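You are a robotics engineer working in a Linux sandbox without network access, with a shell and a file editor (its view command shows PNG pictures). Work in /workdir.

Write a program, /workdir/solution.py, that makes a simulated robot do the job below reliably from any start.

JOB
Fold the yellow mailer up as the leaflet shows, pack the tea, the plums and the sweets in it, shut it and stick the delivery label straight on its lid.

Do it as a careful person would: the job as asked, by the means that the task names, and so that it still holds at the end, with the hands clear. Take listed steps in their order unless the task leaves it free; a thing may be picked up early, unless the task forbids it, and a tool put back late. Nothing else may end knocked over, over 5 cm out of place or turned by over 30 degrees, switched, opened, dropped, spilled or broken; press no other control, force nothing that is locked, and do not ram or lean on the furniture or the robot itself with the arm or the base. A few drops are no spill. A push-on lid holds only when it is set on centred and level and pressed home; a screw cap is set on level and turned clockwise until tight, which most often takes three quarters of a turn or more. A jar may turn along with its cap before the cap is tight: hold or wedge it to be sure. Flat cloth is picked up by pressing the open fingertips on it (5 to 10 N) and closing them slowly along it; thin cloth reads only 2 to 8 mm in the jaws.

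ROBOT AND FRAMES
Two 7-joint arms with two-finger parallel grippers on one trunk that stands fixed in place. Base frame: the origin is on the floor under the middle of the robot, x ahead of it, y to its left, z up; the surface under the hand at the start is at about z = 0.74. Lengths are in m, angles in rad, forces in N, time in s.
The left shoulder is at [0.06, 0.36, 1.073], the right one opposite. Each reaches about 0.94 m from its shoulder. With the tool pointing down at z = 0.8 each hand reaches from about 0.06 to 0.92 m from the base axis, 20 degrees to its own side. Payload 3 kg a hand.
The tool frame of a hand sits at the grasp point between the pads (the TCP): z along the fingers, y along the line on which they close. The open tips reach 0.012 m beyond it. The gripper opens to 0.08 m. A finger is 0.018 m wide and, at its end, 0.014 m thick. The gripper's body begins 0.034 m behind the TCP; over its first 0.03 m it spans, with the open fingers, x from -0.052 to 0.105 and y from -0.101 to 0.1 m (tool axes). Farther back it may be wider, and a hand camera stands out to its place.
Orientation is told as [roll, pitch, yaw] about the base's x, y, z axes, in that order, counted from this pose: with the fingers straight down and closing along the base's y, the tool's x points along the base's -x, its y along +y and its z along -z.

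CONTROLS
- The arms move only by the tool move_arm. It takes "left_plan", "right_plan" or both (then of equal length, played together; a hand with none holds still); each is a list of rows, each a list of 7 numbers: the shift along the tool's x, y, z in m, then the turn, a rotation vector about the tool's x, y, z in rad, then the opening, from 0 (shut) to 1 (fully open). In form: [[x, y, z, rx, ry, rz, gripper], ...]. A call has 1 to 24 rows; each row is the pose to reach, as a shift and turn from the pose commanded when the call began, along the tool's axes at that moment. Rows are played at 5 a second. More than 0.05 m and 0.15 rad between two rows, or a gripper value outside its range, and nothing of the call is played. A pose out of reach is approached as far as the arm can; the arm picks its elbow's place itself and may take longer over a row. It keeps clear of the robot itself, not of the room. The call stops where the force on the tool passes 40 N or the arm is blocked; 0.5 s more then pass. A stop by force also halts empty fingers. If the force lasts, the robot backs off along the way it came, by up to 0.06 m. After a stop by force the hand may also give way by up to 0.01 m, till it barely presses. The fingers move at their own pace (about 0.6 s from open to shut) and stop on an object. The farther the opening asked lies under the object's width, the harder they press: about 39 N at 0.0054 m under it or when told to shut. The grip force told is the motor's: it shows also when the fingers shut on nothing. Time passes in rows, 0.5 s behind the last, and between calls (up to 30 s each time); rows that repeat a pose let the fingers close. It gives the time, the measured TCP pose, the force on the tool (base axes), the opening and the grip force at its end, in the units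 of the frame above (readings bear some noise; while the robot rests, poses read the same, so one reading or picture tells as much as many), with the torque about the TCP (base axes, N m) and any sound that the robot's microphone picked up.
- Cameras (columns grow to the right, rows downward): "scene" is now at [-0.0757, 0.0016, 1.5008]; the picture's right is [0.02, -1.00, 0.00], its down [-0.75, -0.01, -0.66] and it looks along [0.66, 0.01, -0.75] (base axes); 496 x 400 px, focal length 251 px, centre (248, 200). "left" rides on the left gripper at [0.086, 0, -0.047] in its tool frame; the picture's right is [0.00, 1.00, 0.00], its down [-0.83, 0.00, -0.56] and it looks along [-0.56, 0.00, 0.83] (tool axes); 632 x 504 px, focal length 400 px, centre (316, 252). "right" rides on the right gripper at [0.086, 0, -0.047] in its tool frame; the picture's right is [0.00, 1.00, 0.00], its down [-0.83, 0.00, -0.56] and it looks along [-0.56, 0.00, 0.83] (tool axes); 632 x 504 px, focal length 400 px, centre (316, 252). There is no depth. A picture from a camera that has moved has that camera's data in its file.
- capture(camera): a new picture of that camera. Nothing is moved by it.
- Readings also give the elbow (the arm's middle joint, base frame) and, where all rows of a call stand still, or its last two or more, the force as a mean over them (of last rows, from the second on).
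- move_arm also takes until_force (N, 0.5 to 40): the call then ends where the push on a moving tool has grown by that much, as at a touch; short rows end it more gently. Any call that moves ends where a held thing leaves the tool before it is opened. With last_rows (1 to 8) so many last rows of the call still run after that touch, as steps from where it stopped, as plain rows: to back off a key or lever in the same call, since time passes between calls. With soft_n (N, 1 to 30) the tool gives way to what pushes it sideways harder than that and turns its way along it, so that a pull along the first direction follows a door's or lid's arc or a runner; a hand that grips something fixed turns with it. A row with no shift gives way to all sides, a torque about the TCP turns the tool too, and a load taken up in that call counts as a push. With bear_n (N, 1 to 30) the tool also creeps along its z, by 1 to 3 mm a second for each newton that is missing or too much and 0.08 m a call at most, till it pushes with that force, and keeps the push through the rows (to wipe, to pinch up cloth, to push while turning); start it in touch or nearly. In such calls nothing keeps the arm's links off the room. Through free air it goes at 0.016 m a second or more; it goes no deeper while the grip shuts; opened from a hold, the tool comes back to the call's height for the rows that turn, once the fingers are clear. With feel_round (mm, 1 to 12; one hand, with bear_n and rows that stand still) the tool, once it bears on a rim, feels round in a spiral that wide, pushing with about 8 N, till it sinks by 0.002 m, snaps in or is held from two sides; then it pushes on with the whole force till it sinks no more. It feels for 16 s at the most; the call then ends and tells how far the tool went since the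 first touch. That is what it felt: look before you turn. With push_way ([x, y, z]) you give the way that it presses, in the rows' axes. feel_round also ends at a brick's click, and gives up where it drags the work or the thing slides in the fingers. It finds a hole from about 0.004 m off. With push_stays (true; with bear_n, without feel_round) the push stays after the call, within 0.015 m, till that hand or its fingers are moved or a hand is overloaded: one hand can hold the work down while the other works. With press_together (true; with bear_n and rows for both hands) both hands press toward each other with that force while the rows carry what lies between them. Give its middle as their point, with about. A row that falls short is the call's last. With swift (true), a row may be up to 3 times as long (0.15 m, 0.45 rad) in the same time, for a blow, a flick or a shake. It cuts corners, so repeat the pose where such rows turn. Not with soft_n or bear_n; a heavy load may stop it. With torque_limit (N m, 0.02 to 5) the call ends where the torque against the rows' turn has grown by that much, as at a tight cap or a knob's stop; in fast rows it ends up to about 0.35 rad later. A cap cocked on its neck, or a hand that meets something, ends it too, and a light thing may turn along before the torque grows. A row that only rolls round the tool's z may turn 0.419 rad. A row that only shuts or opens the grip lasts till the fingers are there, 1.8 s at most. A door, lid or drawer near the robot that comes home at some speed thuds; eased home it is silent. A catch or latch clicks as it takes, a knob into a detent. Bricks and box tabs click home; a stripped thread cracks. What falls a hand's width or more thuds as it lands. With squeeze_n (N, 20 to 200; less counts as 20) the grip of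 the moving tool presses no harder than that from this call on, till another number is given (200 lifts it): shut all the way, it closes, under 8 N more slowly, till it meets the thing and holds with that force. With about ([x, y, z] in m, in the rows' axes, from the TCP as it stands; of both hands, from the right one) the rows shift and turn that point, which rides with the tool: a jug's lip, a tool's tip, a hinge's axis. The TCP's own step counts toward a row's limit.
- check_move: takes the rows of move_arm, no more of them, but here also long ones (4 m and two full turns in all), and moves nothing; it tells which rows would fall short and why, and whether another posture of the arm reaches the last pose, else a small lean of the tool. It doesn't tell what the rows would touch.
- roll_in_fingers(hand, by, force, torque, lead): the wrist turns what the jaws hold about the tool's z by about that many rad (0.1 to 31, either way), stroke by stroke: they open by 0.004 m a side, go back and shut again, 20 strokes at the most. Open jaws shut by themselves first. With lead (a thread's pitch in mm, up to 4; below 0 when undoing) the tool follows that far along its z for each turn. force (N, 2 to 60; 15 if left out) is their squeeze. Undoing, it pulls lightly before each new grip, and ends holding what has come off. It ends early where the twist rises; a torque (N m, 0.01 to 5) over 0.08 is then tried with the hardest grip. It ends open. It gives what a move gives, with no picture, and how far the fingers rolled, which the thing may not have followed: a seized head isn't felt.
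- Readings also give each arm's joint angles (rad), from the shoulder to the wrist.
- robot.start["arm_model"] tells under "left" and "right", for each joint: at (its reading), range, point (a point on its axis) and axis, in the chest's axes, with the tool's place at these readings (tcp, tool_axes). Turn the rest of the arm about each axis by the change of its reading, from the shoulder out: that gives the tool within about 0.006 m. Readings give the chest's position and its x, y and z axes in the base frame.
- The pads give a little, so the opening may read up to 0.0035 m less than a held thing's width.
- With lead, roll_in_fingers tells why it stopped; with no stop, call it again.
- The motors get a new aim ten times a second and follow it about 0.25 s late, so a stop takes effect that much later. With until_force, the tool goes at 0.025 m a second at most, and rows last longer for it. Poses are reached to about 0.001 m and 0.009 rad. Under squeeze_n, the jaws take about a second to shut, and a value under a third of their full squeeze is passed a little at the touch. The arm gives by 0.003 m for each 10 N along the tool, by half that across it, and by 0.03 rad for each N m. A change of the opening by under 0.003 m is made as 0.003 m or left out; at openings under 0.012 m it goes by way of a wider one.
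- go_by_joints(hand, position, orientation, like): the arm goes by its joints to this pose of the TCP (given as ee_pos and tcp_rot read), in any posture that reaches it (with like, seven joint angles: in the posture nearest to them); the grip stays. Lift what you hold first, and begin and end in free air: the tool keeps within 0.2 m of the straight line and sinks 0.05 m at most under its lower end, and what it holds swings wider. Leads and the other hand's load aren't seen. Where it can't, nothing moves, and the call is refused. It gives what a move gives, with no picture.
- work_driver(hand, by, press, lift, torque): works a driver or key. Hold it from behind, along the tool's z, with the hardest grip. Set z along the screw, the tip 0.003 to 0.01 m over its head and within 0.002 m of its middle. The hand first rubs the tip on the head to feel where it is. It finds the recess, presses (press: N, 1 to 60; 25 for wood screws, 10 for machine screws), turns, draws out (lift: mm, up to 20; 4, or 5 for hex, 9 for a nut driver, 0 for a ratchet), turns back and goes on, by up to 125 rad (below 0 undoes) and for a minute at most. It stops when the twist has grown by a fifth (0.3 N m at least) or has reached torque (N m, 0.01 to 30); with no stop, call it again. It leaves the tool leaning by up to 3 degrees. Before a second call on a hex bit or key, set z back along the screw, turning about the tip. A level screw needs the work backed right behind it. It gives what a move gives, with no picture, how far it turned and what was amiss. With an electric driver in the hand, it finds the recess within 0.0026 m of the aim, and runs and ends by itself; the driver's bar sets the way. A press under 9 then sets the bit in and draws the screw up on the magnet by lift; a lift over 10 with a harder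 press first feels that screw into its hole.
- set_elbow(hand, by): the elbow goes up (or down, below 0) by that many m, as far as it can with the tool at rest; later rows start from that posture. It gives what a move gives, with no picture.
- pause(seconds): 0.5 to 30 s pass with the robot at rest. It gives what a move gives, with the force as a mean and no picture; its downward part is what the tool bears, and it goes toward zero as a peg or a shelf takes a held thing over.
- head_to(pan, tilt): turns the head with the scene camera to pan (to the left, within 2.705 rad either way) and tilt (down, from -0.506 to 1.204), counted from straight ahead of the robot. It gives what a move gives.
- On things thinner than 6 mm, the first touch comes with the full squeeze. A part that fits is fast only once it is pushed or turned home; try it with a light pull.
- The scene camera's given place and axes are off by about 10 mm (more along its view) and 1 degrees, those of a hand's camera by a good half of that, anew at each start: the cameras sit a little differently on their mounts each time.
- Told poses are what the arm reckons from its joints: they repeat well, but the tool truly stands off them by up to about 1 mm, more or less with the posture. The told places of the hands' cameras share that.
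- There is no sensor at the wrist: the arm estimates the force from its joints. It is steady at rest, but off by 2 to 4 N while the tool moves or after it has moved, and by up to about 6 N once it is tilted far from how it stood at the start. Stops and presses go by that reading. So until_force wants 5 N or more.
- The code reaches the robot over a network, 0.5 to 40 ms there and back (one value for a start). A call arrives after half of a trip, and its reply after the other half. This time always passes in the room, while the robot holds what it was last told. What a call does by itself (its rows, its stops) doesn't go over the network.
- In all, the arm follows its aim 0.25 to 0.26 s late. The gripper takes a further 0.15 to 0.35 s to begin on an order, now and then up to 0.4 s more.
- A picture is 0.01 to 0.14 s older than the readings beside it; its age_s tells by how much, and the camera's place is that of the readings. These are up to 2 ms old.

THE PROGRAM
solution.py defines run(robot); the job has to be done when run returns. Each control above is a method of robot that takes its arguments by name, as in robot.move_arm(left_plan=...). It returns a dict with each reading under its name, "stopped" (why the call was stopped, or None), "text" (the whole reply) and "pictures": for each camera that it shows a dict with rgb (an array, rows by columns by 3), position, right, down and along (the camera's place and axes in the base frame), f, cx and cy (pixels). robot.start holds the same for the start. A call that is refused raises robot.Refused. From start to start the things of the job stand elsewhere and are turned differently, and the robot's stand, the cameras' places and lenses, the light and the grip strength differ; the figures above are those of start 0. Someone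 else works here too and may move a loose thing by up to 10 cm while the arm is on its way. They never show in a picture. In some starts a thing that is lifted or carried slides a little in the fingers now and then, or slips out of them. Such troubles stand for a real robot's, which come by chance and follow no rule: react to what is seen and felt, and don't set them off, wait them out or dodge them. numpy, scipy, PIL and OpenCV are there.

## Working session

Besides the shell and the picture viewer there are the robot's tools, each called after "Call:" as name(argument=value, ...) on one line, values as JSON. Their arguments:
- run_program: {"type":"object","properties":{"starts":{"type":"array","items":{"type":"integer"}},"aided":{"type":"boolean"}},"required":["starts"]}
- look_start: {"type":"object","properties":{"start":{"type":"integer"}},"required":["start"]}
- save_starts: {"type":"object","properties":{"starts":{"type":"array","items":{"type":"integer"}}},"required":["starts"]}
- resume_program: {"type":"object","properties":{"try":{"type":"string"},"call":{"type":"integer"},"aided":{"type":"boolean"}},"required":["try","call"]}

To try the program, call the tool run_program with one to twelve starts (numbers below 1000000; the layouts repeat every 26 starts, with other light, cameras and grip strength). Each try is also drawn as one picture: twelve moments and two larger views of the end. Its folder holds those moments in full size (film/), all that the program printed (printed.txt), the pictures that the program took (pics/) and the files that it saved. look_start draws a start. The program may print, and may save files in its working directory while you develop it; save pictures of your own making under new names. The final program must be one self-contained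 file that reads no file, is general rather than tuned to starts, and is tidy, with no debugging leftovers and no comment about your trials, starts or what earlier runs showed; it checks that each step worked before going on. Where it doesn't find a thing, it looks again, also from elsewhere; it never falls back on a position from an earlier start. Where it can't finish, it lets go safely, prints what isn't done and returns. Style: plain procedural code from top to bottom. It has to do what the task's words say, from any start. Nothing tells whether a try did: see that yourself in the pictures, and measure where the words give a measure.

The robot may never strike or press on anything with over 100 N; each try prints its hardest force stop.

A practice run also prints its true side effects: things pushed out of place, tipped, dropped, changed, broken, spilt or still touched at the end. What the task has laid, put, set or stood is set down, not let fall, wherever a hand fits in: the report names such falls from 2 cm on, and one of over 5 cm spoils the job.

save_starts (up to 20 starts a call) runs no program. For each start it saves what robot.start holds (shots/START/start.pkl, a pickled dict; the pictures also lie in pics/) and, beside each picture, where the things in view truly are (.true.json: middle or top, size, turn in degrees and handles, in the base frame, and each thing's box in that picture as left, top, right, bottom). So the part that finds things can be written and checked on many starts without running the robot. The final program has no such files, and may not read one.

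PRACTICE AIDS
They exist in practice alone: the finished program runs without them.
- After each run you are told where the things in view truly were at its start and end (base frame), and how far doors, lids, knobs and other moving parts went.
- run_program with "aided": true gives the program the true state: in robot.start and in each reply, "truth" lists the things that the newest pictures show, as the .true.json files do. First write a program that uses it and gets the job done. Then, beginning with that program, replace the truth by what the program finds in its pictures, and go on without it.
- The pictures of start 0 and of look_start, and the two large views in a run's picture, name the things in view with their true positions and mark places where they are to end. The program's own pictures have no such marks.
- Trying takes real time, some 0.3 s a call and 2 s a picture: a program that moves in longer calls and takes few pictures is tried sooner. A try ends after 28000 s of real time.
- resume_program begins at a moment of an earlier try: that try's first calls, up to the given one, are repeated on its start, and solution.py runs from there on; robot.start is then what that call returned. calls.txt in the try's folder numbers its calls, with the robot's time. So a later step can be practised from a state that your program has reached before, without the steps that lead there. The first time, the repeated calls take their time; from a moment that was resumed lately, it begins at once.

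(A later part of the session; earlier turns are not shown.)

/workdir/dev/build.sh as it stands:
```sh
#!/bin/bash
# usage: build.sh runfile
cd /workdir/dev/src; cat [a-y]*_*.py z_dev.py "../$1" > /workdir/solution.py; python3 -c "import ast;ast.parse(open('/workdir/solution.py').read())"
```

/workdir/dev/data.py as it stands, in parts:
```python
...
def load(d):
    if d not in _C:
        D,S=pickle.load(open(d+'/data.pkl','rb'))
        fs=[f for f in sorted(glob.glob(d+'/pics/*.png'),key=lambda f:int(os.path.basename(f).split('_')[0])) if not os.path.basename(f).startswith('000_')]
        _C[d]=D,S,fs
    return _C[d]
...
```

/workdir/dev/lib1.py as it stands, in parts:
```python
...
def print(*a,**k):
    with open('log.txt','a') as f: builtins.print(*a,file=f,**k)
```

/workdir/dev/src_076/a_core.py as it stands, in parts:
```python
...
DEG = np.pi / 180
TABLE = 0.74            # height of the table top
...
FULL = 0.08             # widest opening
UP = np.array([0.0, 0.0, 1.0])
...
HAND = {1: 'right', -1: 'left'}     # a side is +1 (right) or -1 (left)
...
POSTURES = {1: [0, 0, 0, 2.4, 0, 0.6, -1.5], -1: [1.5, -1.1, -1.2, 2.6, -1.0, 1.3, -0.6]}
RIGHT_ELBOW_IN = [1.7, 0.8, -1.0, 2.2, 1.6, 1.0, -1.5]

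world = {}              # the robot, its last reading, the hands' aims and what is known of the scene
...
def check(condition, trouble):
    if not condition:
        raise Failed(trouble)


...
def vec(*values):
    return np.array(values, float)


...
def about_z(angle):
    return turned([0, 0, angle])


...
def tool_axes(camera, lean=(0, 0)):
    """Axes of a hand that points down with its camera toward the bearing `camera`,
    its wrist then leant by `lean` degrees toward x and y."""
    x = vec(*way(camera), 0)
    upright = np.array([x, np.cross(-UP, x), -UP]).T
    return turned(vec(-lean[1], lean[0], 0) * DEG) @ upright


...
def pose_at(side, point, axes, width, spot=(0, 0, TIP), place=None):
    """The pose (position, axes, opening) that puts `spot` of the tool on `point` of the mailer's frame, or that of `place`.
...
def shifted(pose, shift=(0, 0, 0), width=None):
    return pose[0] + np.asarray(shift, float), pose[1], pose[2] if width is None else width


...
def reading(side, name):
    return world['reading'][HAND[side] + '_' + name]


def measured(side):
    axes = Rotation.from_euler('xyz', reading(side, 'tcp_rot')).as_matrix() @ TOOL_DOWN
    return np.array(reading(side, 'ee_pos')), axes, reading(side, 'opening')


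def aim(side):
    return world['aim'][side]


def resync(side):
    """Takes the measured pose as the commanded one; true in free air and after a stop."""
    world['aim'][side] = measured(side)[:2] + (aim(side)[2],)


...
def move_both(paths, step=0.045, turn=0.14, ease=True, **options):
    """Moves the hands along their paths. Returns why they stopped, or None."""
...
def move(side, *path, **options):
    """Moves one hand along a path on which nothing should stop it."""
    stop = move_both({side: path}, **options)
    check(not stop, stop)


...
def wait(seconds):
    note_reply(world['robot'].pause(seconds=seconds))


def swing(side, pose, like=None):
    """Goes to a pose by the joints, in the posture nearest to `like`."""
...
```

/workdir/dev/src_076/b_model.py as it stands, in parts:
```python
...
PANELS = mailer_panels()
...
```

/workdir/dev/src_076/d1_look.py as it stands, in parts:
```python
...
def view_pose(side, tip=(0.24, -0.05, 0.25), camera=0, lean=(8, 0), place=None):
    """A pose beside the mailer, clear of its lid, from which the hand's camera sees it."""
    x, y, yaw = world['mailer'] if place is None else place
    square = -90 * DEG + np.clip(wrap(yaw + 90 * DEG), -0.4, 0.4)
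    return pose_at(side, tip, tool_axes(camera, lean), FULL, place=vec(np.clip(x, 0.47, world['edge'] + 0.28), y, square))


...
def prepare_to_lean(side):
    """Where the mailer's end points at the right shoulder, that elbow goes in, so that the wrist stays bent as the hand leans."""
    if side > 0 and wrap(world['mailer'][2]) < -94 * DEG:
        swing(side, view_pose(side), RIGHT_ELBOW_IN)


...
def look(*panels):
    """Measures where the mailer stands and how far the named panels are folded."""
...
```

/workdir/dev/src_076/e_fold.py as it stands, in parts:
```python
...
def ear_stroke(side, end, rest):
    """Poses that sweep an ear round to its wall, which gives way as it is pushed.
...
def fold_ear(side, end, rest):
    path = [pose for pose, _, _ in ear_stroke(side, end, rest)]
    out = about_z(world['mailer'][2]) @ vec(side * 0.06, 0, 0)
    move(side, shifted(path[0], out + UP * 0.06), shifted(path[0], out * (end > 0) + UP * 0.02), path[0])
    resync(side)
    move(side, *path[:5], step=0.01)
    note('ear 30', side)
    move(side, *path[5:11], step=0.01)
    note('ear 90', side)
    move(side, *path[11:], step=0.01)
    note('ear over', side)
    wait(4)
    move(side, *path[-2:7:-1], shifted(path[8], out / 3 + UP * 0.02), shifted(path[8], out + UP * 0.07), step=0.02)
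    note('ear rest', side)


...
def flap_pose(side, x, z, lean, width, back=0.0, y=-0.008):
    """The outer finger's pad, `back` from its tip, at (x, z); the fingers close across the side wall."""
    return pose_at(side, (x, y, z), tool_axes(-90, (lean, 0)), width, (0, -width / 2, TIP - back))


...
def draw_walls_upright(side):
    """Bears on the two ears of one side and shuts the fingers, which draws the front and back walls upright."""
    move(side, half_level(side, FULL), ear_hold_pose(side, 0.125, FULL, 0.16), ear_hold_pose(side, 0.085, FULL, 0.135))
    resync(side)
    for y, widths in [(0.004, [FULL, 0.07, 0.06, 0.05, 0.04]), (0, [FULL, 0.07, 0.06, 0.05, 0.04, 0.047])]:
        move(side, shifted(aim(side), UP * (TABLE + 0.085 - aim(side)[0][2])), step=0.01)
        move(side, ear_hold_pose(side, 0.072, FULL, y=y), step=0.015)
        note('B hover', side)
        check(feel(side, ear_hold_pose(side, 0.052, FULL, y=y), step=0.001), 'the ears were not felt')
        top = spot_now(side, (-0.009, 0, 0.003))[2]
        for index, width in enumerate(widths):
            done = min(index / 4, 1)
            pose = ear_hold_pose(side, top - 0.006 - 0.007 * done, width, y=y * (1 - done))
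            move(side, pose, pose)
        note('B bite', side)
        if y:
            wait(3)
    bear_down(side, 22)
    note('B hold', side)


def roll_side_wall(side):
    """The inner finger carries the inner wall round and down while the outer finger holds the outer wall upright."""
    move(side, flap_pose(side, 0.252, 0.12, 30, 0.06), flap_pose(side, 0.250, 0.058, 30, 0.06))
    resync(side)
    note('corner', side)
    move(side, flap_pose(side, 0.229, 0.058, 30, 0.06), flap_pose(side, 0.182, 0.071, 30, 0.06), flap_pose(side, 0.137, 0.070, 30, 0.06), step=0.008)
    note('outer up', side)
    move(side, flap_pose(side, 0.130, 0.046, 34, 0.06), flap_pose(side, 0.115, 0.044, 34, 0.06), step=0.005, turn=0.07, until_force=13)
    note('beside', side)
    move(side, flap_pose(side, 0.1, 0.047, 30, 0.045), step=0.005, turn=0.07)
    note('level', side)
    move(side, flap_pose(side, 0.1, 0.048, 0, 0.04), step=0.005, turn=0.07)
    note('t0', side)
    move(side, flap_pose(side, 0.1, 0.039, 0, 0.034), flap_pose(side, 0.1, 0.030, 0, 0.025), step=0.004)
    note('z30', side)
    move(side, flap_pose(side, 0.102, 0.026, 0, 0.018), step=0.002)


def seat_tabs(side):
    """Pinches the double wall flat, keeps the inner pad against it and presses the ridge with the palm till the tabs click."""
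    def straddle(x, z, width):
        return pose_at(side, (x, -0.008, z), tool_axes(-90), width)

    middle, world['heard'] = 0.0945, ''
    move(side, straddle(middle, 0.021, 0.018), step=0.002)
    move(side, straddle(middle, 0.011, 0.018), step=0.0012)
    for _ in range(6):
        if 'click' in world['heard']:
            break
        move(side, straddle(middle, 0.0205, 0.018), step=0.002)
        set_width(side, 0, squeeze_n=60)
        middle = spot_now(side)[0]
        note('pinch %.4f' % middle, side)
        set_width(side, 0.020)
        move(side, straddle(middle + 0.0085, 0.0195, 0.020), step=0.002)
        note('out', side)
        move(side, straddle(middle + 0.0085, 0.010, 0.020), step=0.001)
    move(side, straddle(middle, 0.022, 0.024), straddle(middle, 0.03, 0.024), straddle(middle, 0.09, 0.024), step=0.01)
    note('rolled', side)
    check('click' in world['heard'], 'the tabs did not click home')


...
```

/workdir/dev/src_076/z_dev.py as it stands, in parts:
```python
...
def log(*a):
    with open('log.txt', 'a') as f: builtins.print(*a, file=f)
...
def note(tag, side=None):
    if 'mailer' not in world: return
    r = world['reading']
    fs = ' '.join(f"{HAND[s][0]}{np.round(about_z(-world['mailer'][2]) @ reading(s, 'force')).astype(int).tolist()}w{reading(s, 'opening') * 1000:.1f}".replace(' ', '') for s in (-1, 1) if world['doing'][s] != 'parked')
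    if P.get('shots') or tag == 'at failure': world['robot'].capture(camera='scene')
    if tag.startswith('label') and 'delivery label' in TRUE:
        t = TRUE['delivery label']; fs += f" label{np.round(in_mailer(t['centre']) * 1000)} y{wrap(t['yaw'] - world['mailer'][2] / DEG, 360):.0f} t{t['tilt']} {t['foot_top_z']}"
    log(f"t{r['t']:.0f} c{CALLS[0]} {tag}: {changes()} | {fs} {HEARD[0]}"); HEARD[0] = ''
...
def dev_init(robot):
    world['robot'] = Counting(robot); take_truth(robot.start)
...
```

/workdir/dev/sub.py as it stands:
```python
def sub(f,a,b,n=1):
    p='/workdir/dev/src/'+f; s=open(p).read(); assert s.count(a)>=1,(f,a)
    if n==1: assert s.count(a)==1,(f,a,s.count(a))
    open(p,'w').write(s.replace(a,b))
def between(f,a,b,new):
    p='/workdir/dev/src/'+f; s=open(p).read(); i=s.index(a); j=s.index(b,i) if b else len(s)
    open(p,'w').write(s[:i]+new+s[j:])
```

```bash
cd /workdir && for s in 29 49; do echo "== $s"; grep -E "plan|TEXT|FAILED|REFUSED" runs/076_start$s/log.txt | cut -c1-235 | sed -n 1,9p; done; cat > /tmp/v2.py <<'E'
import pickle,numpy as np,sys
np.set_printoptions(precision=2,suppress=True,linewidth=200)
d,a,b=sys.argv[1],int(sys.argv[2]),int(sys.argv[3]); h=sys.argv[4] if len(sys.argv)>4 else 'right'
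D,S=pickle.load(open('runs/'+d+'/data.pkl','rb'))
for s in S:
    if a<=s['call']<=b and s['camera']=='scene':
        r=s['reading']; print(d[-2:],s['call'],np.array(r[h+'_joint angles']),np.array(r[h+'_elbow']),np.array(r[h+'_ee_pos']))
E
python3 /tmp/v2.py 076_start49 170 235
```

```text
== 29
plan 4.94 1 -1 [  0.339   0.09  -90.   ] [  0.435   0.12  -90.   ] [   0.555    0.18  -108.   ]
   TEXT 54 left hand out of reach, approached as far as the arm can: row 2 (row 2: the arm would meet the robot's body; short by 0.024 m and 0.0 rad)
   TEXT 57 left hand out of reach, approached as far as the arm can: row 1 (row 1: the arm would meet the robot's body; short by 0.025 m and 0.0 rad)
   TEXT 195 right hand out of reach, approached as far as the arm can: row 6 (row 6: joint 5, 6 at its end (1 is at the shoulder); short by 0.004 m and 0.035 rad)
   TEXT 196 right hand out of reach, approached as far as the arm can: row 1 (row 1: joint 5, 6 at its end (1 is at the shoulder); short by 0.009 m and 0.122 rad)
   FAILED fold_ears (1,) the right hand fell short
   TEXT 198 right hand out of reach, approached as far as the arm can: row 1 (row 1: joint 5, 6 at its end (1 is at the shoulder); short by 0.007 m and 0.0 rad)
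   TEXT 199 right hand out of reach, approached as far as the arm can: row 1 (row 1: joint 5, 6 at its end (1 is at the shoulder); short by 0.038 m and 0.0 rad)
   TEXT 217 right hand out of reach, approached as far as the arm can: row 6 (row 6: joint 5, 6 at its end (1 is at the shoulder); short by 0.004 m and 0.07 rad)
== 49
plan 4.13 1 -1 [  0.438   0.12  -90.   ] [  0.469   0.12  -90.   ] [   0.529    0.14  -114.   ]
   TEXT 197 right hand out of reach, approached as far as the arm can: row 1 (row 1: joint 5, 6 at its end (1 is at the shoulder); short by 0.009 m and 0.105 rad)
   FAILED fold_ears (1,) the right hand fell short
   TEXT 200 right hand out of reach, approached as far as the arm can: row 1 (row 1: joint 5, 6 at its end (1 is at the shoulder); short by 0.03 m and 0.017 rad)
   TEXT 219 right hand out of reach, approached as far as the arm can: row 1 (row 1: joint 5, 6 at its end (1 is at the shoulder); short by 0.009 m and 0.105 rad)
   FAILED fold_ears (1,) the right hand fell short
   TEXT 222 right hand out of reach, approached as far as the arm can: row 1 (row 1: joint 5, 6 at its end (1 is at the shoulder); short by 0.03 m and 0.017 rad)
   TEXT 241 right hand out of reach, approached as far as the arm can: row 1 (row 1: joint 5, 6 at its end (1 is at the shoulder); short by 0.009 m and 0.122 rad)
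   FAILED fold_ears (1,) the right hand fell short
49 181 [ 0.33  0.58  0.29  2.44 -0.17 -0.13 -0.43] [ 0.28 -0.26  1.29] [ 0.45 -0.03  0.76]
49 190 [ 0.01 -0.36  0.72  2.59  0.44  0.75 -0.76] [ 0.01 -0.31  1.39] [ 0.39 -0.06  1.  ]
49 198 [ 0.55  0.92  0.29  1.42  2.86 -0.56 -2.28] [ 0.3  -0.19  1.2 ] [0.5  0.06 0.78]
49 205 [ 0.01 -0.36  0.73  2.59  0.45  0.74 -0.77] [ 0.01 -0.31  1.39] [ 0.39 -0.06  1.  ]
49 212 [ 0.01 -0.36  0.73  2.59  0.45  0.74 -0.77] [ 0.01 -0.31  1.39] [ 0.39 -0.06  1.  ]
49 220 [ 0.54  0.92  0.3   1.42  2.86 -0.56 -2.28] [ 0.3  -0.18  1.2 ] [0.5  0.06 0.78]
49 227 [ 0.04 -0.35  0.69  2.59  0.42  0.74 -0.76] [ 0.01 -0.31  1.39] [ 0.39 -0.06  1.  ]
49 234 [ 0.04 -0.35  0.69  2.59  0.42  0.74 -0.76] [ 0.01 -0.31  1.39] [ 0.39 -0.06  1.  ]
```

```bash
cd /workdir && cat > dev/r10.py <<'E'
def run(robot):
    world.update(robot=robot, reading=robot.start, heard='', doing=dict.fromkeys(HAND, 'moving'), edge=0.35, folds=dict.fromkeys([*PANELS, 'rock'], 0.0))
    world['aim'] = {side: measured(side) for side in HAND}
    dev_init(robot)
    def show(tag): log(tag, np.round(reading(1, 'joint angles'), 2), np.round(reading(1, 'elbow'), 2))
    move_both({side: [(vec(0.45, -0.3 * side, TABLE + 0.35), tool_axes(-90 * side), FULL)] for side in HAND})
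    world['mailer'] = vec(0.529, 0.14, -114 * DEG)
    swing(-1, view_pose(-1))
    for name, like in [('park', None), ('in', RIGHT_ELBOW_IN), ('in far', [2.3, 1.2, -1.4, 2.2, 1.8, 1.3, -1.5]), ('out', [-0.8, 1.1, 1.4, 2.3, -1.0, 0.8, 0.3]), ('out2', [-1.5, -1.1, 1.2, 2.6, 1.0, 1.3, -0.6])]:
        log('==', name)
        try:
            swing(1, view_pose(1), like); show('swing')
            path = [shifted(pose, UP * 0.01) for pose, _, _ in ear_stroke(1, 1, 72)]
            out = about_z(world['mailer'][2]) @ vec(0.06, 0, 0)
            move(1, pose_at(1, (0.22, 0.06, 0.13), tool_axes(0, (30, 0)), FULL)); show('hover')
            move(1, shifted(path[0], out + UP * 0.06), shifted(path[0], out + UP * 0.02), path[0]); show('start')
            for i in range(1, len(path), 3):
                move(1, *path[i:i + 3], step=0.01); show('ear %d' % (10 * i + 10))
        except Failed as e:
            log('failed', e); show('at')
        resync(1); move_both({1: [shifted(aim(1), UP * 0.12)]})
E
dev/build.sh r10.py
```

```text
(no output)
```

Call:
run_program(starts=[24], aided=true)

```text
start 24: the program ran to its end; ended at 91 s after 50 calls; force stops 0; side effects: none; picture: runs/077_start24/film.png
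truly, at the start (base frame, m): yellow mailer middle [0.565, -0.158, 0.741], turned 109.0 degrees; tea middle [0.815, 0.336, 0.752], turned 160.0 degrees; yellow mailer inside top [0.562, -0.16, 0.743], turned 109.0 degrees; plums middle [0.65, 0.196, 0.751], turned 94.0 degrees; sweets middle [0.627, 0.314, 0.749], turned -113.0 degrees; delivery label middle [0.735, -0.409, 0.815], turned -111.0 degrees; yellow mailer left front ear middle [0.686, -0.244, 0.741], turned to -0.0 degrees (shut 90.0, open 0.0); yellow mailer left outer wall middle [0.607, -0.28, 0.741], turned to -0.0 degrees (shut 90.0, open 0.0); yellow mailer left wall top middle [0.618, -0.312, 0.741], turned to 0.0 degrees (shut 90.0, open 0.0); yellow mailer left inner wall middle [0.629, -0.344, 0.741], turned to 0.0 degrees (shut 90.0, open 0.0); yellow mailer front wall middle [0.648, -0.13, 0.741], turned to 0.0 degrees (shut 90.0, open 0.0); yellow mailer left back ear middle [0.522, -0.3, 0.741], turned to 0.0 degrees (shut 90.0, open 0.0); yellow mailer back wall middle [0.482, -0.187, 0.741], turned to -0.0 degrees (shut 90.0, open 0.0); label feeder middle [0.775, -0.424, 0.777], turned -111.0 degrees; yellow mailer left lid wing middle [0.435, -0.319, 0.741], turned to 0.0 degrees (shut 90.0, open 0.0); yellow mailer right front ear middle [0.608, -0.016, 0.741], turned to -0.0 degrees (shut 90.0, open 0.0)
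truly, at the end (base frame, m): yellow mailer middle [0.572, -0.15, 0.742], turned 109.0 degrees; tea middle [0.815, 0.336, 0.752], turned 160.0 degrees; yellow mailer inside top [0.568, -0.151, 0.743], turned 109.0 degrees; plums middle [0.65, 0.196, 0.751], turned 94.0 degrees; sweets middle [0.627, 0.314, 0.749], turned -113.0 degrees; delivery label middle [0.735, -0.409, 0.815], turned -111.0 degrees; yellow mailer right inner wall middle [0.509, 0.036, 0.742], turned to 0.0 degrees (shut 90.0, open 0.0); yellow mailer right wall top middle [0.52, 0.005, 0.742], turned to -0.0 degrees (shut 90.0, open 0.0); yellow mailer right front ear middle [0.616, -0.008, 0.742], turned to 0.0 degrees (shut 90.0, open 0.0); yellow mailer right outer wall middle [0.531, -0.028, 0.742], turned to 0.0 degrees (shut 90.0, open 0.0); yellow mailer right back ear middle [0.451, -0.063, 0.742], turned to 0.0 degrees (shut 90.0, open 0.0); yellow mailer front wall middle [0.655, -0.122, 0.742], turned to 0.0 degrees (shut 90.0, open 0.0); yellow mailer back wall middle [0.488, -0.178, 0.742], turned to -0.0 degrees (shut 90.0, open 0.0); yellow mailer left front ear middle [0.692, -0.236, 0.742], turned to 0.0 degrees (shut 90.0, open 0.0); yellow mailer left outer wall middle [0.613, -0.272, 0.742], turned to 0.0 degrees (shut 90.0, open 0.0); yellow mailer left back ear middle [0.528, -0.292, 0.742], turned to 0.0 degrees (shut 90.0, open 0.0)
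truly, parts that move: yellow mailer left front ear turns from 90 (shut) to 0 (open) degrees: -0 at the start, -0 to -0 on the way, 0 at the end; yellow mailer left outer wall turns from 90 (shut) to 0 (open) degrees: -0 at the start, -0 to -0 on the way, 0 at the end; yellow mailer left wall top turns from 90 (shut) to 0 (open) degrees: 0 at the start, 0 to 0 on the way, 0 at the end; yellow mailer left inner wall turns from 90 (shut) to 0 (open) degrees: 0 at the start, 0 to 0 on the way, 0 at the end; yellow mailer front wall turns from 90 (shut) to 0 (open) degrees: 0 at the start, 0 to 0 on the way, 0 at the end; yellow mailer left back ear turns from 90 (shut) to 0 (open) degrees: 0 at the start, 0 to 0 on the way, 0 at the end; yellow mailer back wall turns from 90 (shut) to 0 (open) degrees: -0 at the start, -0 to -0 on the way, -0 at the end; yellow mailer left lid wing turns from 90 (shut) to 0 (open) degrees: 0 at the start, 0 to 0 on the way, 0 at the end
```

```bash
cd /workdir && cut -c1-170 runs/077_start24/log.txt
```

```text
== park
swing [ 0.02 -0.36  0.71  2.59  0.43  0.74 -0.76] [ 0.01 -0.31  1.39]
hover [-0.03  0.22  0.66  2.48  1.28  0.14 -1.81] [ 0.2  -0.31  1.37]
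start [ 0.4   0.62  0.31  1.99  2.42  0.09 -2.77] [ 0.28 -0.24  1.28]
ear 20 [ 0.22  0.65  0.55  2.02  2.32 -0.01 -2.59] [ 0.29 -0.26  1.28]
ear 50 [ 0.24  0.7   0.57  1.92  2.44 -0.1  -2.39] [ 0.3  -0.26  1.27]
ear 80 [ 0.32  0.88  0.59  1.6   2.51 -0.49 -2.17] [ 0.32 -0.23  1.22]
   TEXT 9 right hand out of reach, approached as far as the arm can: row 3 (row 3: joint 5, 6 at its end (1 is at the shoulder); short by 0.011 m and 0.14 rad)
ear 110 [ 0.52  0.9   0.32  1.44  2.84 -0.57 -2.28] [ 0.3  -0.19  1.21]
   TEXT 10 right hand out of reach, approached as far as the arm can: row 1 (row 1: joint 5, 6 at its end (1 is at the shoulder); short by 0.006 m and 0.052 rad)
failed the right hand fell short
at [ 0.56  0.9   0.29  1.43  2.84 -0.57 -2.22] [ 0.3  -0.18  1.21]
   TEXT 11 right hand out of reach, approached as far as the arm can: row 1 (row 1: joint 5, 6 at its end (1 is at the shoulder); short by 0.021 m and 0.017 rad)
== in
swing [ 0.39 -0.29  0.34  2.6   0.24  0.7  -0.62] [ 0.03 -0.34  1.4 ]
hover [ 0.39  0.19  0.23  2.46  1.38  0.22 -1.87] [ 0.18 -0.29  1.37]
start [ 0.55  0.59  0.17  2.02  2.31  0.15 -2.6 ] [ 0.26 -0.22  1.29]
ear 20 [ 0.43  0.58  0.35  2.09  2.12  0.1  -2.29] [ 0.26 -0.24  1.3 ]
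ear 50 [ 0.33  0.65  0.51  2.    2.14 -0.04 -2.03] [ 0.28 -0.24  1.28]
ear 80 [ 0.2   0.95  0.79  1.65  2.18 -0.55 -1.91] [ 0.33 -0.24  1.21]
   TEXT 18 right hand out of reach, approached as far as the arm can: row 3 (row 3: joint 5, 6 at its end (1 is at the shoulder); short by 0.011 m and 0.14 rad)
ear 110 [ 0.53  0.91  0.32  1.43  2.85 -0.57 -2.3 ] [ 0.3  -0.19  1.21]
   TEXT 19 right hand out of reach, approached as far as the arm can: row 1 (row 1: joint 5, 6 at its end (1 is at the shoulder); short by 0.006 m and 0.052 rad)
failed the right hand fell short
at [ 0.56  0.9   0.28  1.42  2.85 -0.57 -2.23] [ 0.3  -0.18  1.21]
   TEXT 20 right hand out of reach, approached as far as the arm can: row 1 (row 1: joint 5, 6 at its end (1 is at the shoulder); short by 0.021 m and 0.017 rad)
== in far
swing [ 2.45  1.11 -1.88  2.5   1.19  1.34 -1.27] [-0.1  -0.13  1.24]
hover [ 1.97  0.96 -1.44  2.47  1.85  1.08 -1.82] [ 0.03 -0.08  1.25]
start [ 1.82  1.13 -1.12  2.21  2.27  0.91 -1.74] [ 0.06 -0.05  1.18]
ear 20 [ 1.86  1.04 -1.1   2.26  2.17  0.92 -1.57] [ 0.05 -0.06  1.2 ]
ear 50 [ 1.84  0.99 -1.06  2.2   2.1   0.84 -1.2 ] [ 0.06 -0.06  1.21]
ear 80 [ 1.79  1.02 -1.04  2.07  1.71  0.78 -0.53] [ 0.07 -0.06  1.2 ]
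ear 110 [ 1.76  1.15 -1.09  1.89  1.39  0.91  0.14] [ 0.07 -0.05  1.17]
ear 140 [ 1.72  1.27 -1.14  1.73  1.22  1.    0.58] [ 0.09 -0.04  1.13]
ear 170 [ 1.7   1.29 -1.14  1.69  1.21  0.98  0.6 ] [ 0.09 -0.04  1.13]
== out
swing [-1.09  0.96  1.88  2.52 -1.01  1.11  0.27] [ 0.24 -0.54  1.28]
hover [-1.03  1.1   1.31  2.45 -1.58  0.54  0.26] [ 0.28 -0.57  1.2 ]
start [-0.69  1.39  1.13  2.14 -2.17  0.55  0.83] [ 0.35 -0.5   1.1 ]
ear 20 [-0.7   1.4   1.15  2.21 -2.05  0.57  0.88] [ 0.35 -0.51  1.09]
ear 50 [-0.64  1.42  1.17  2.17 -2.01  0.63  1.2 ] [ 0.36 -0.49  1.09]
ear 80 [-0.52  1.39  1.23  2.08 -1.76  0.86  1.44] [ 0.37 -0.45  1.1 ]
ear 110 [-0.35  1.37  1.26  1.89 -1.58  1.11  1.69] [ 0.38 -0.39  1.11]
ear 140 [-0.2   1.35  1.24  1.72 -1.52  1.26  1.91] [ 0.38 -0.34  1.12]
ear 170 [-0.18  1.35  1.23  1.68 -1.53  1.26  1.9 ] [ 0.38 -0.34  1.12]
== out2
swing [-0.78 -1.32  1.25  2.48  1.3   1.53 -1.32] [-0.1  -0.09  1.18]
hover [-1.13 -1.23  1.65  2.49  1.96  1.31 -1.75] [ 0.01 -0.05  1.17]
start [-1.22 -1.32  1.93  2.23  2.35  1.05 -1.62] [ 0.02 -0.04  1.12]
ear 20 [-1.17 -1.24  1.93  2.29  2.25  1.08 -1.47] [ 0.01 -0.05  1.15]
ear 50 [-1.2  -1.17  1.96  2.23  2.17  0.99 -1.1 ] [ 0.02 -0.05  1.17]
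ear 80 [-1.25 -1.18  1.98  2.08  1.82  0.93 -0.5 ] [ 0.04 -0.05  1.16]
ear 110 [-1.32 -1.27  1.95  1.9   1.5   1.02  0.13] [ 0.06 -0.04  1.14]
ear 140 [-1.38 -1.38  1.91  1.73  1.34  1.09  0.56] [ 0.08 -0.04  1.11]
ear 170 [-1.4  -1.4   1.91  1.68  1.33  1.08  0.57] [ 0.08 -0.04  1.1 ]
```

```bash
cd /workdir && python3 - <<'E'
exec(open('dev/sub.py').read())
sub('a_core.py',"RIGHT_ELBOW_IN = [1.7, 0.8, -1.0, 2.2, 1.6, 1.0, -1.5]","RIGHT_ELBOW_IN = [-0.8, -1.15, 1.25, 2.5, 1.2, 1.4, -1.3]")
sub('d1_look.py',"< -94 * DEG:\n        swing(side, view_pose(side), RIGHT_ELBOW_IN)\n","< -99 * DEG:\n        swing(side, view_pose(side), RIGHT_ELBOW_IN)\n        log('   elbow in', np.round(reading(1, 'joint angles'), 2), np.round(reading(1, 'elbow'), 2))\n")
sub('e_fold.py','''    note('ear over', side)
    wait(4)
''','''    note('ear over', side)
    if side > 0:
        wait(0.7)       # ears that splay out would wedge the first side flap down
''')
sub('e_fold.py',"top - 0.006 - 0.007 * done","top - 0.006 - 0.0062 * done")
sub('e_fold.py','''    note('B hold', side)
''','''    note('B hold', side)
    look('front', 'back')
    check(min(world['folds']['front'], world['folds']['back']) > 83, 'the walls were not drawn upright')
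''')
between('e_fold.py','def roll_side_wall','def seat_tabs','''def roll_side_wall(side):
    """The inner finger carries the inner wall round and down while the outer finger holds the outer wall upright.
    Where the inner wall leans in already, the fingers come in lower."""
    def through(*corners, **options):
        move(side, *[flap_pose(side, *corner) for corner in corners], **options)

    low, high = (0.04, 0.04) if world['folds']['inner', side] > 58 else (0.058, 0.071)
    through((0.25, 0.12, 30, 0.06), (0.248, low, 30, 0.06))
    resync(side)
    note('corner', side)
    through((0.227, low, 30, 0.06), (0.18, high, 30, 0.06), (0.135, high, 30, 0.06), step=0.008)
    note('outer up', side)
    through((0.128, 0.046, 34, 0.06), (0.113, 0.044, 34, 0.06), step=0.005, turn=0.07, until_force=13)
    note('beside', side)
    through((0.0985, 0.047, 30, 0.045), step=0.005, turn=0.07)
    note('level', side)
    through((0.0985, 0.048, 0, 0.04), step=0.005, turn=0.07)
    note('t0', side)
    through((0.0985, 0.039, 0, 0.034), (0.0985, 0.03, 0, 0.025), step=0.004)
    note('z30', side)
    through((0.1005, 0.026, 0, 0.018), step=0.002)


''')
sub('e_fold.py',"middle, world['heard'] = 0.0945, ''","middle, world['heard'] = 0.093, ''")
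E
sed -n '/^def fold_side_wall/,$p' dev/src/e_fold.py; grep -hE " (level|pinch 0[.0-9]*):" runs/075_start27/log.txt runs/075_start48/log.txt runs/072_start35/log.txt runs/072_start39/log.txt runs/076_start32/log.txt | cut -c1-130
```

```text
def fold_side_wall(side):
    """For the first side wall the other hand holds the front and back walls upright; for the second the front wall will do."""
    folds, stage, wall = world['folds'], world['side walls'], [(name, side) for name in ('outer', 'inner', 'top')]
    second = stage[-side] == 'latched'
    if world['doing'][-side] != 'parked' or world['doing'][side] != 'parked':
        park_both()
        look()
    if stage[side] == 'creased' and folds['outer', side] < 37:
        stage[side] = 'flat'
    if stage[side] == 'flat' or (stage[side] == 'creased' and second):
        pinch_front_wall(-side, 88 if second else 72, 0.069 if second else 0.06)
    if stage[side] == 'flat':
        prepare_to_lean(side)
        raise_side_wall(side, 0.0995 if second else 0.2275)
        if not second:
            let_go(-side)
            park(-side)
            folds['front'] = 72
        park(side)
        look(*wall[:2])
        check(folds[wall[0]] > 30 and folds[wall[1]] > 25, 'the side flap did not stay up')
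        stage[side] = 'creased'
    if stage[side] == 'creased':
        if not second:
            draw_walls_upright(-side)
        prepare_to_lean(side)
        roll_side_wall(side)
        seat_tabs(side)
        stage[side] = 'latched'
        if second:
            let_go(-side, 0.03)
        park_both()
    folds.update(dict.fromkeys(['front', 'back', ('front ear', side), ('back ear', side), *wall], 89))
    look(wall[0])
    if folds['outer', side] < 80:
        stage[side], folds['top', side] = 'creased', 45
        raise Failed('the side wall sprang open')


t430 c236 level: M[3,-1,-1]t0 Rinn=82 Rout=90 Rfe=90 Rbe=90 | l[-1,0,23]w45.6 r[10,-1,3]w45.6 
t446 c246 pinch 0.0953: M[-1,-2,-1]t0 Rinn=116 Rtop=64 | l[0,-1,22]w45.6 r[0,0,0]w8.8 
t521 c285 level: M[-2,-1,-0]t0 Lout=90 Lfe=90 | l[-3,1,-1]w45.6 r[5,-2,4]w2.8 
t534 c294 pinch 0.0960: M[-1,-1,-0]t0 Linn=121 Ltop=58 | l[-2,-1,3]w8.8 r[4,1,-2]w2.8 
t542 c299 pinch 0.0969: M[-2,0,-0]t0 Linn=118 Ltop=62 | l[-1,0,0]w8.8 r[3,1,-1]w2.8 
t494 c272 level: M[2,-0,0]t0 Rout=90 Rbe=90 Rfe=90 Rinn=83 | l[1,-2,21]w46.3 r[5,0,2]w45.4 
t508 c281 pinch 0.0946: M[-1,-0,0]t0 Rtop=59 Rinn=120 | l[0,-1,22]w46.3 r[-2,0,3]w8.9 
t583 c320 level: M[-0,-1,-0]t0 Linn=83 Lfe=90 Lout=90 | l[-1,1,2]w45.2 r[1,0,5]w2.8 
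t595 c328 pinch 0.0959: M[-1,-2,-0]t0 Linn=124 | l[0,0,4]w8.9 r[1,-1,2]w2.8 
t603 c333 pinch 0.0961: M[-1,-2,-0]t0 Linn=117 | l[-1,0,3]w9.0 r[1,-2,0]w2.8 
t612 c338 pinch 0.0965: M[-1,-2,-0]t0 Linn=115 | l[0,-1,6]w9.0 r[1,-1,0]w2.8 
t620 c343 pinch 0.0966: M[-1,-1,-0]t0 | l[0,0,4]w9.0 r[1,-1,1]w2.8 
t518 c302 level: M[2,-0,-0]t0 Rinn=83 Rout=90 Rfe=90 Rbe=90 | l[-2,2,21]w45.6 r[4,1,0]w45.6 
t535 c311 pinch 0.0960: M[2,-0,-0]t0 Rinn=114 Rtop=66 | l[-2,1,23]w45.4 r[0,-5,3]w9.1 
t609 c349 level: M[-1,-2,-1]t0 Lbe=90 Lout=90 Lfe=90 | l[-5,0,1]w45.0 r[2,-1,2]w2.9 
t624 c358 pinch 0.0962: M[-1,-3,-1]t0 Linn=122 Ltop=58 | l[-5,1,2]w8.9 r[3,-1,0]w2.9 
t633 c363 pinch 0.0963: M[-1,-3,-1]t0 Linn=117 Ltop=63 | l[-4,2,1]w8.9 r[3,-2,1]w2.9 
t641 c368 pinch 0.0962: M[-1,-3,-1]t0 Linn=117 Ltop=63 | l[-4,0,0]w8.9 r[3,-1,1]w2.9 
t421 c225 level: M[2,2,-0]t0 Rout=90 Rbe=90 | l[-2,-8,21]w45.6 r[5,1,2]w45.6 
t435 c233 pinch 0.0956: M[1,2,-0]t0 Rtop=54 Rinn=124 | l[-2,-7,21]w45.4 r[2,-1,4]w9.0 
t443 c238 pinch 0.0960: M[1,2,-0]t0 Rtop=62 Rinn=118 | l[-1,-7,22]w45.6 r[1,0,2]w8.8 
t518 c276 level: M[-1,-1,-0]t0 Lfe=90 Lbe=90 Lout=90 | l[-2,-2,2]w45.2 r[0,-1,4]w2.7 
t532 c286 pinch 0.0948: M[-0,-1,-0]t0 Linn=113 | l[-3,-1,-1]w9.2 r[2,-1,0]w2.7 
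t599 c319 level: M[1,1,-0]t0 Rout=90 Rinn=83 | l[-3,2,22]w45.9 r[2,1,1]w45.6 
t612 c327 pinch 0.0954: M[-0,2,1]t0 Rtop=56 Rinn=123 | l[-1,2,22]w45.9 r[0,-1,2]w9.0 
t695 c366 level: M[-3,0,-0]t0 Linn=80 Lout=90 | l[-6,0,2]w45.6 r[3,-1,2]w2.8 
t709 c375 pinch 0.0956: M[-2,-1,-0]t0 Ltop=52 Linn=125 | l[-2,-3,4]w9.6 r[2,0,-1]w2.8 
t717 c380 pinch 0.0961: M[-2,-1,-0]t0 Ltop=61 Linn=118 | l[-1,-1,-1]w9.0 r[2,-1,-1]w2.8 
t725 c385 pinch 0.0969: M[-2,-1,-0]t0 Ltop=63 | l[-1,-2,0]w9.0 r[1,0,-1]w2.8 
```

```bash
cd /workdir && ls dev dev/src && wc -l dev/src/* && cat dev/build.sh && cat dev/src/a_core.py
```

```text
dev:
all.sh
arm.py
brief.sh
build.sh
c_fold_old.py
clear.py
data.py
dik.py
ik.py
layouts.json
lib0.py
lib1.py
logs.sh
mock.py
mont.py
r1.py
r10.py
r2.py
r3.py
r4.py
r5.py
r6.py
r7.py
r8.py
r9.py
rect.py
relook.py
res.sh
src
src_071
src_072
src_076
src_aided_066
sub.py
sweep.py
t_start.py

dev/src:
a_core.py
b_model.py
c_see.py
d1_look.py
d2_plan.py
e_fold.py
f_pack.py
g_shut.py
h_label.py
i_job.py
z_dev.py
  229 dev/src/a_core.py
   97 dev/src/b_model.py
  220 dev/src/c_see.py
  217 dev/src/d1_look.py
  117 dev/src/d2_plan.py
  469 dev/src/e_fold.py
  185 dev/src/f_pack.py
  142 dev/src/g_shut.py
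  153 dev/src/h_label.py
   76 dev/src/i_job.py
   93 dev/src/z_dev.py
 1998 total
#!/bin/bash
# usage: build.sh runfile
cd /workdir/dev/src; cat [a-y]*_*.py z_dev.py "../$1" > /workdir/solution.py; python3 -c "import ast;ast.parse(open('/workdir/solution.py').read())"
"""Folds the yellow mailer, packs the three cartons in it, shuts it and labels it."""
import re

import cv2
import numpy as np
from scipy.spatial.transform import Rotation

DEG = np.pi / 180
TABLE = 0.74            # height of the table top
TIP = 0.012             # the finger tips lie this far beyond the TCP
FULL = 0.08             # widest opening
UP = np.array([0.0, 0.0, 1.0])
TOOL_DOWN = np.diag([-1.0, 1.0, -1.0])
HAND = {1: 'right', -1: 'left'}     # a side is +1 (right) or -1 (left)

# The right elbow stays up; the left one goes out, which leaves more room between the arms.
POSTURES = {1: [0, 0, 0, 2.4, 0, 0.6, -1.5], -1: [1.5, -1.1, -1.2, 2.6, -1.0, 1.3, -0.6]}
RIGHT_ELBOW_IN = [-0.8, -1.15, 1.25, 2.5, 1.2, 1.4, -1.3]

world = {}              # the robot, its last reading, the hands' aims and what is known of the scene


class Failed(Exception):
    """A step did not work."""


def check(condition, trouble):
    if not condition:
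        raise Failed(trouble)


# ---------------------------------------------------------------- geometry

def vec(*values):
    return np.array(values, float)


def unit(v):
    return np.asarray(v, float) / np.linalg.norm(v)


def turned(rotvec):
    return cv2.Rodrigues(np.array(rotvec, float))[0]


def turn_of(matrix):
    return Rotation.from_matrix(matrix).as_rotvec()


def about_z(angle):
    return turned([0, 0, angle])


def way(degrees):
    return vec(np.cos(degrees * DEG), np.sin(degrees * DEG))


def wrap(angle, period=2 * np.pi):
    return (angle + period / 2) % period - period / 2


def tool_axes(camera, lean=(0, 0)):
    """Axes of a hand that points down with its camera toward the bearing `camera`,
    its wrist then leant by `lean` degrees toward x and y."""
    x = vec(*way(camera), 0)
    upright = np.array([x, np.cross(-UP, x), -UP]).T
    return turned(vec(-lean[1], lean[0], 0) * DEG) @ upright


def placed(points, place):
    """Base coordinates of points that are given in the frame of a place (x, y, yaw) on the table."""
    return np.asarray(points, float) @ about_z(place[2]).T + vec(place[0], place[1], TABLE)


def in_base(point):
    return placed(point, world['mailer'])


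def in_mailer(point):
    x, y, yaw = world['mailer']
    return (np.asarray(point, float) - vec(x, y, TABLE)) @ about_z(yaw)


def pose_at(side, point, axes, width, spot=(0, 0, TIP), place=None):
    """The pose (position, axes, opening) that puts `spot` of the tool on `point` of the mailer's frame, or that of `place`.
    All is given as for the right hand and is mirrored for the left."""
    place = world['mailer'] if place is None else place
    mirror = vec(side, 1, 1)
    position = (np.asarray(point, float) - axes @ np.asarray(spot, float)) * mirror
    axes = axes * mirror[:, None] * vec(1, side, 1)
    return placed(position, place), about_z(place[2]) @ axes, width


def spot_now(side, spot=(0, 0, TIP)):
    """Where `spot` of the tool stands in the mailer's frame, mirrored as in pose_at."""
    position, axes, _ = measured(side)
    return in_mailer(position + axes @ (vec(*spot) * vec(1, side, 1))) * vec(side, 1, 1)


def shifted(pose, shift=(0, 0, 0), width=None):
    return pose[0] + np.asarray(shift, float), pose[1], pose[2] if width is None else width


# ---------------------------------------------------------------- motion

def reading(side, name):
    return world['reading'][HAND[side] + '_' + name]


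def measured(side):
    axes = Rotation.from_euler('xyz', reading(side, 'tcp_rot')).as_matrix() @ TOOL_DOWN
    return np.array(reading(side, 'ee_pos')), axes, reading(side, 'opening')


def aim(side):
    return world['aim'][side]


def resync(side):
    """Takes the measured pose as the commanded one; true in free air and after a stop."""
    world['aim'][side] = measured(side)[:2] + (aim(side)[2],)


def split(start, path, step, turn, ease):
    """Cuts a path of poses into rows; with `ease` the last rows grow shorter."""
    rows = []
    for index, end in enumerate(path):
        shift, rotvec = end[0] - start[0], turn_of(end[1] @ start[1].T)
        count = max(np.linalg.norm(shift) / step, np.linalg.norm(rotvec) / turn)
        parts = list(np.arange(1, max(1, np.ceil(count - 1e-6)) + 1))
        if ease and index == len(path) - 1 and np.linalg.norm(shift) / len(parts) > 0.012:
            parts[-1:] = [parts[-1] - 0.45, parts[-1] - 0.13, parts[-1]]
        for part in np.array(parts) / parts[-1]:
            rows.append((start[0] + shift * part, turned(rotvec * part) @ start[1], end[2]))
        start = end
    return rows


def plan_rows(start, rows):
    return [[float(v) for v in (*(start[1].T @ (position - start[0])), *turn_of(start[1].T @ axes),
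                                np.clip(width / FULL, 0, 1))] for position, axes, width in rows]


def note_reply(reply):
    world['reading'] = reply
    world['heard'] += str(reply.get('heard') or '')


def move_both(paths, step=0.045, turn=0.14, ease=True, **options):
    """Moves the hands along their paths. Returns why they stopped, or None."""
    rows = {side: split(aim(side), path, step, turn, ease) for side, path in paths.items()}
    count = max(len(r) for r in rows.values())
    rows = {side: r + r[-1:] * (count - len(r)) for side, r in rows.items()}
    for side in paths:
        world['doing'][side] = 'moving'
    done = 0
    while done < count:
        batch = {side: r[done:done + 24] for side, r in rows.items()}
        plans = {HAND[side] + '_plan': plan_rows(aim(side), r) for side, r in batch.items()}
        note_reply(world['robot'].move_arm(**plans, **options))
        stop = world['reading']['stopped']
        for side, r in batch.items():
            world['aim'][side] = r[-1]
        if stop:
            for side in paths:
                resync(side)
            row = re.search(r'row (\d+)', stop)
            if 'left the tool' not in stop or not row:
                return stop
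            done += int(row.group(1))
            rest = {side: r[min(done, count - 1):] for side, r in rows.items()}
            return move_both(rest, step * 1.2, turn, False, **options)
        for side in paths:
            if np.linalg.norm(measured(side)[0] - aim(side)[0]) > 0.025:
                resync(side)
                return 'the %s hand fell short' % HAND[side]
        done += 24
    return None


def move(side, *path, **options):
    """Moves one hand along a path on which nothing should stop it."""
    stop = move_both({side: path}, **options)
    check(not stop, stop)


def feel(side, pose, force=6, step=0.0008):
    """Creeps toward a pose and tells whether the hand met something."""
    return move_both({side: [pose]}, step=step, ease=False, until_force=force) is not None


def set_width(side, width, **options):
    move(side, shifted(aim(side), width=width), **options)


def wait(seconds):
    note_reply(world['robot'].pause(seconds=seconds))


def swing(side, pose, like=None):
    """Goes to a pose by the joints, in the posture nearest to `like`."""
    orientation = Rotation.from_matrix(pose[1] @ TOOL_DOWN).as_euler('xyz')
    world['doing'][side] = 'moving'
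    try:
        note_reply(world['robot'].go_by_joints(hand=HAND[side], position=pose[0].tolist(), orientation=orientation.tolist(),
                                               like=like or POSTURES[side]))
    except world['robot'].Refused as refusal:
        raise Failed(str(refusal))
    resync(side)
    check(not world['reading']['stopped'], world['reading']['stopped'])


def bear_down(side, force, doing='pressing'):
    """Presses straight down and keeps the push while the other hand works."""
    push = [float(v) for v in aim(side)[1].T @ -UP]
    stop = move_both({side: [aim(side)] * 8}, bear_n=force, push_way=push, push_stays=True)
    resync(side)
    check(not stop, stop)
    world['doing'][side] = doing


def draw_back(side):
    """Takes a hand off what it touches and back along its fingers."""
    resync(side)
    lifted = shifted(aim(side), UP * 0.011)
    move_both({side: [lifted, shifted(lifted, -0.02 * lifted[1][:, 2])]}, step=0.011, ease=False)
    resync(side)
```

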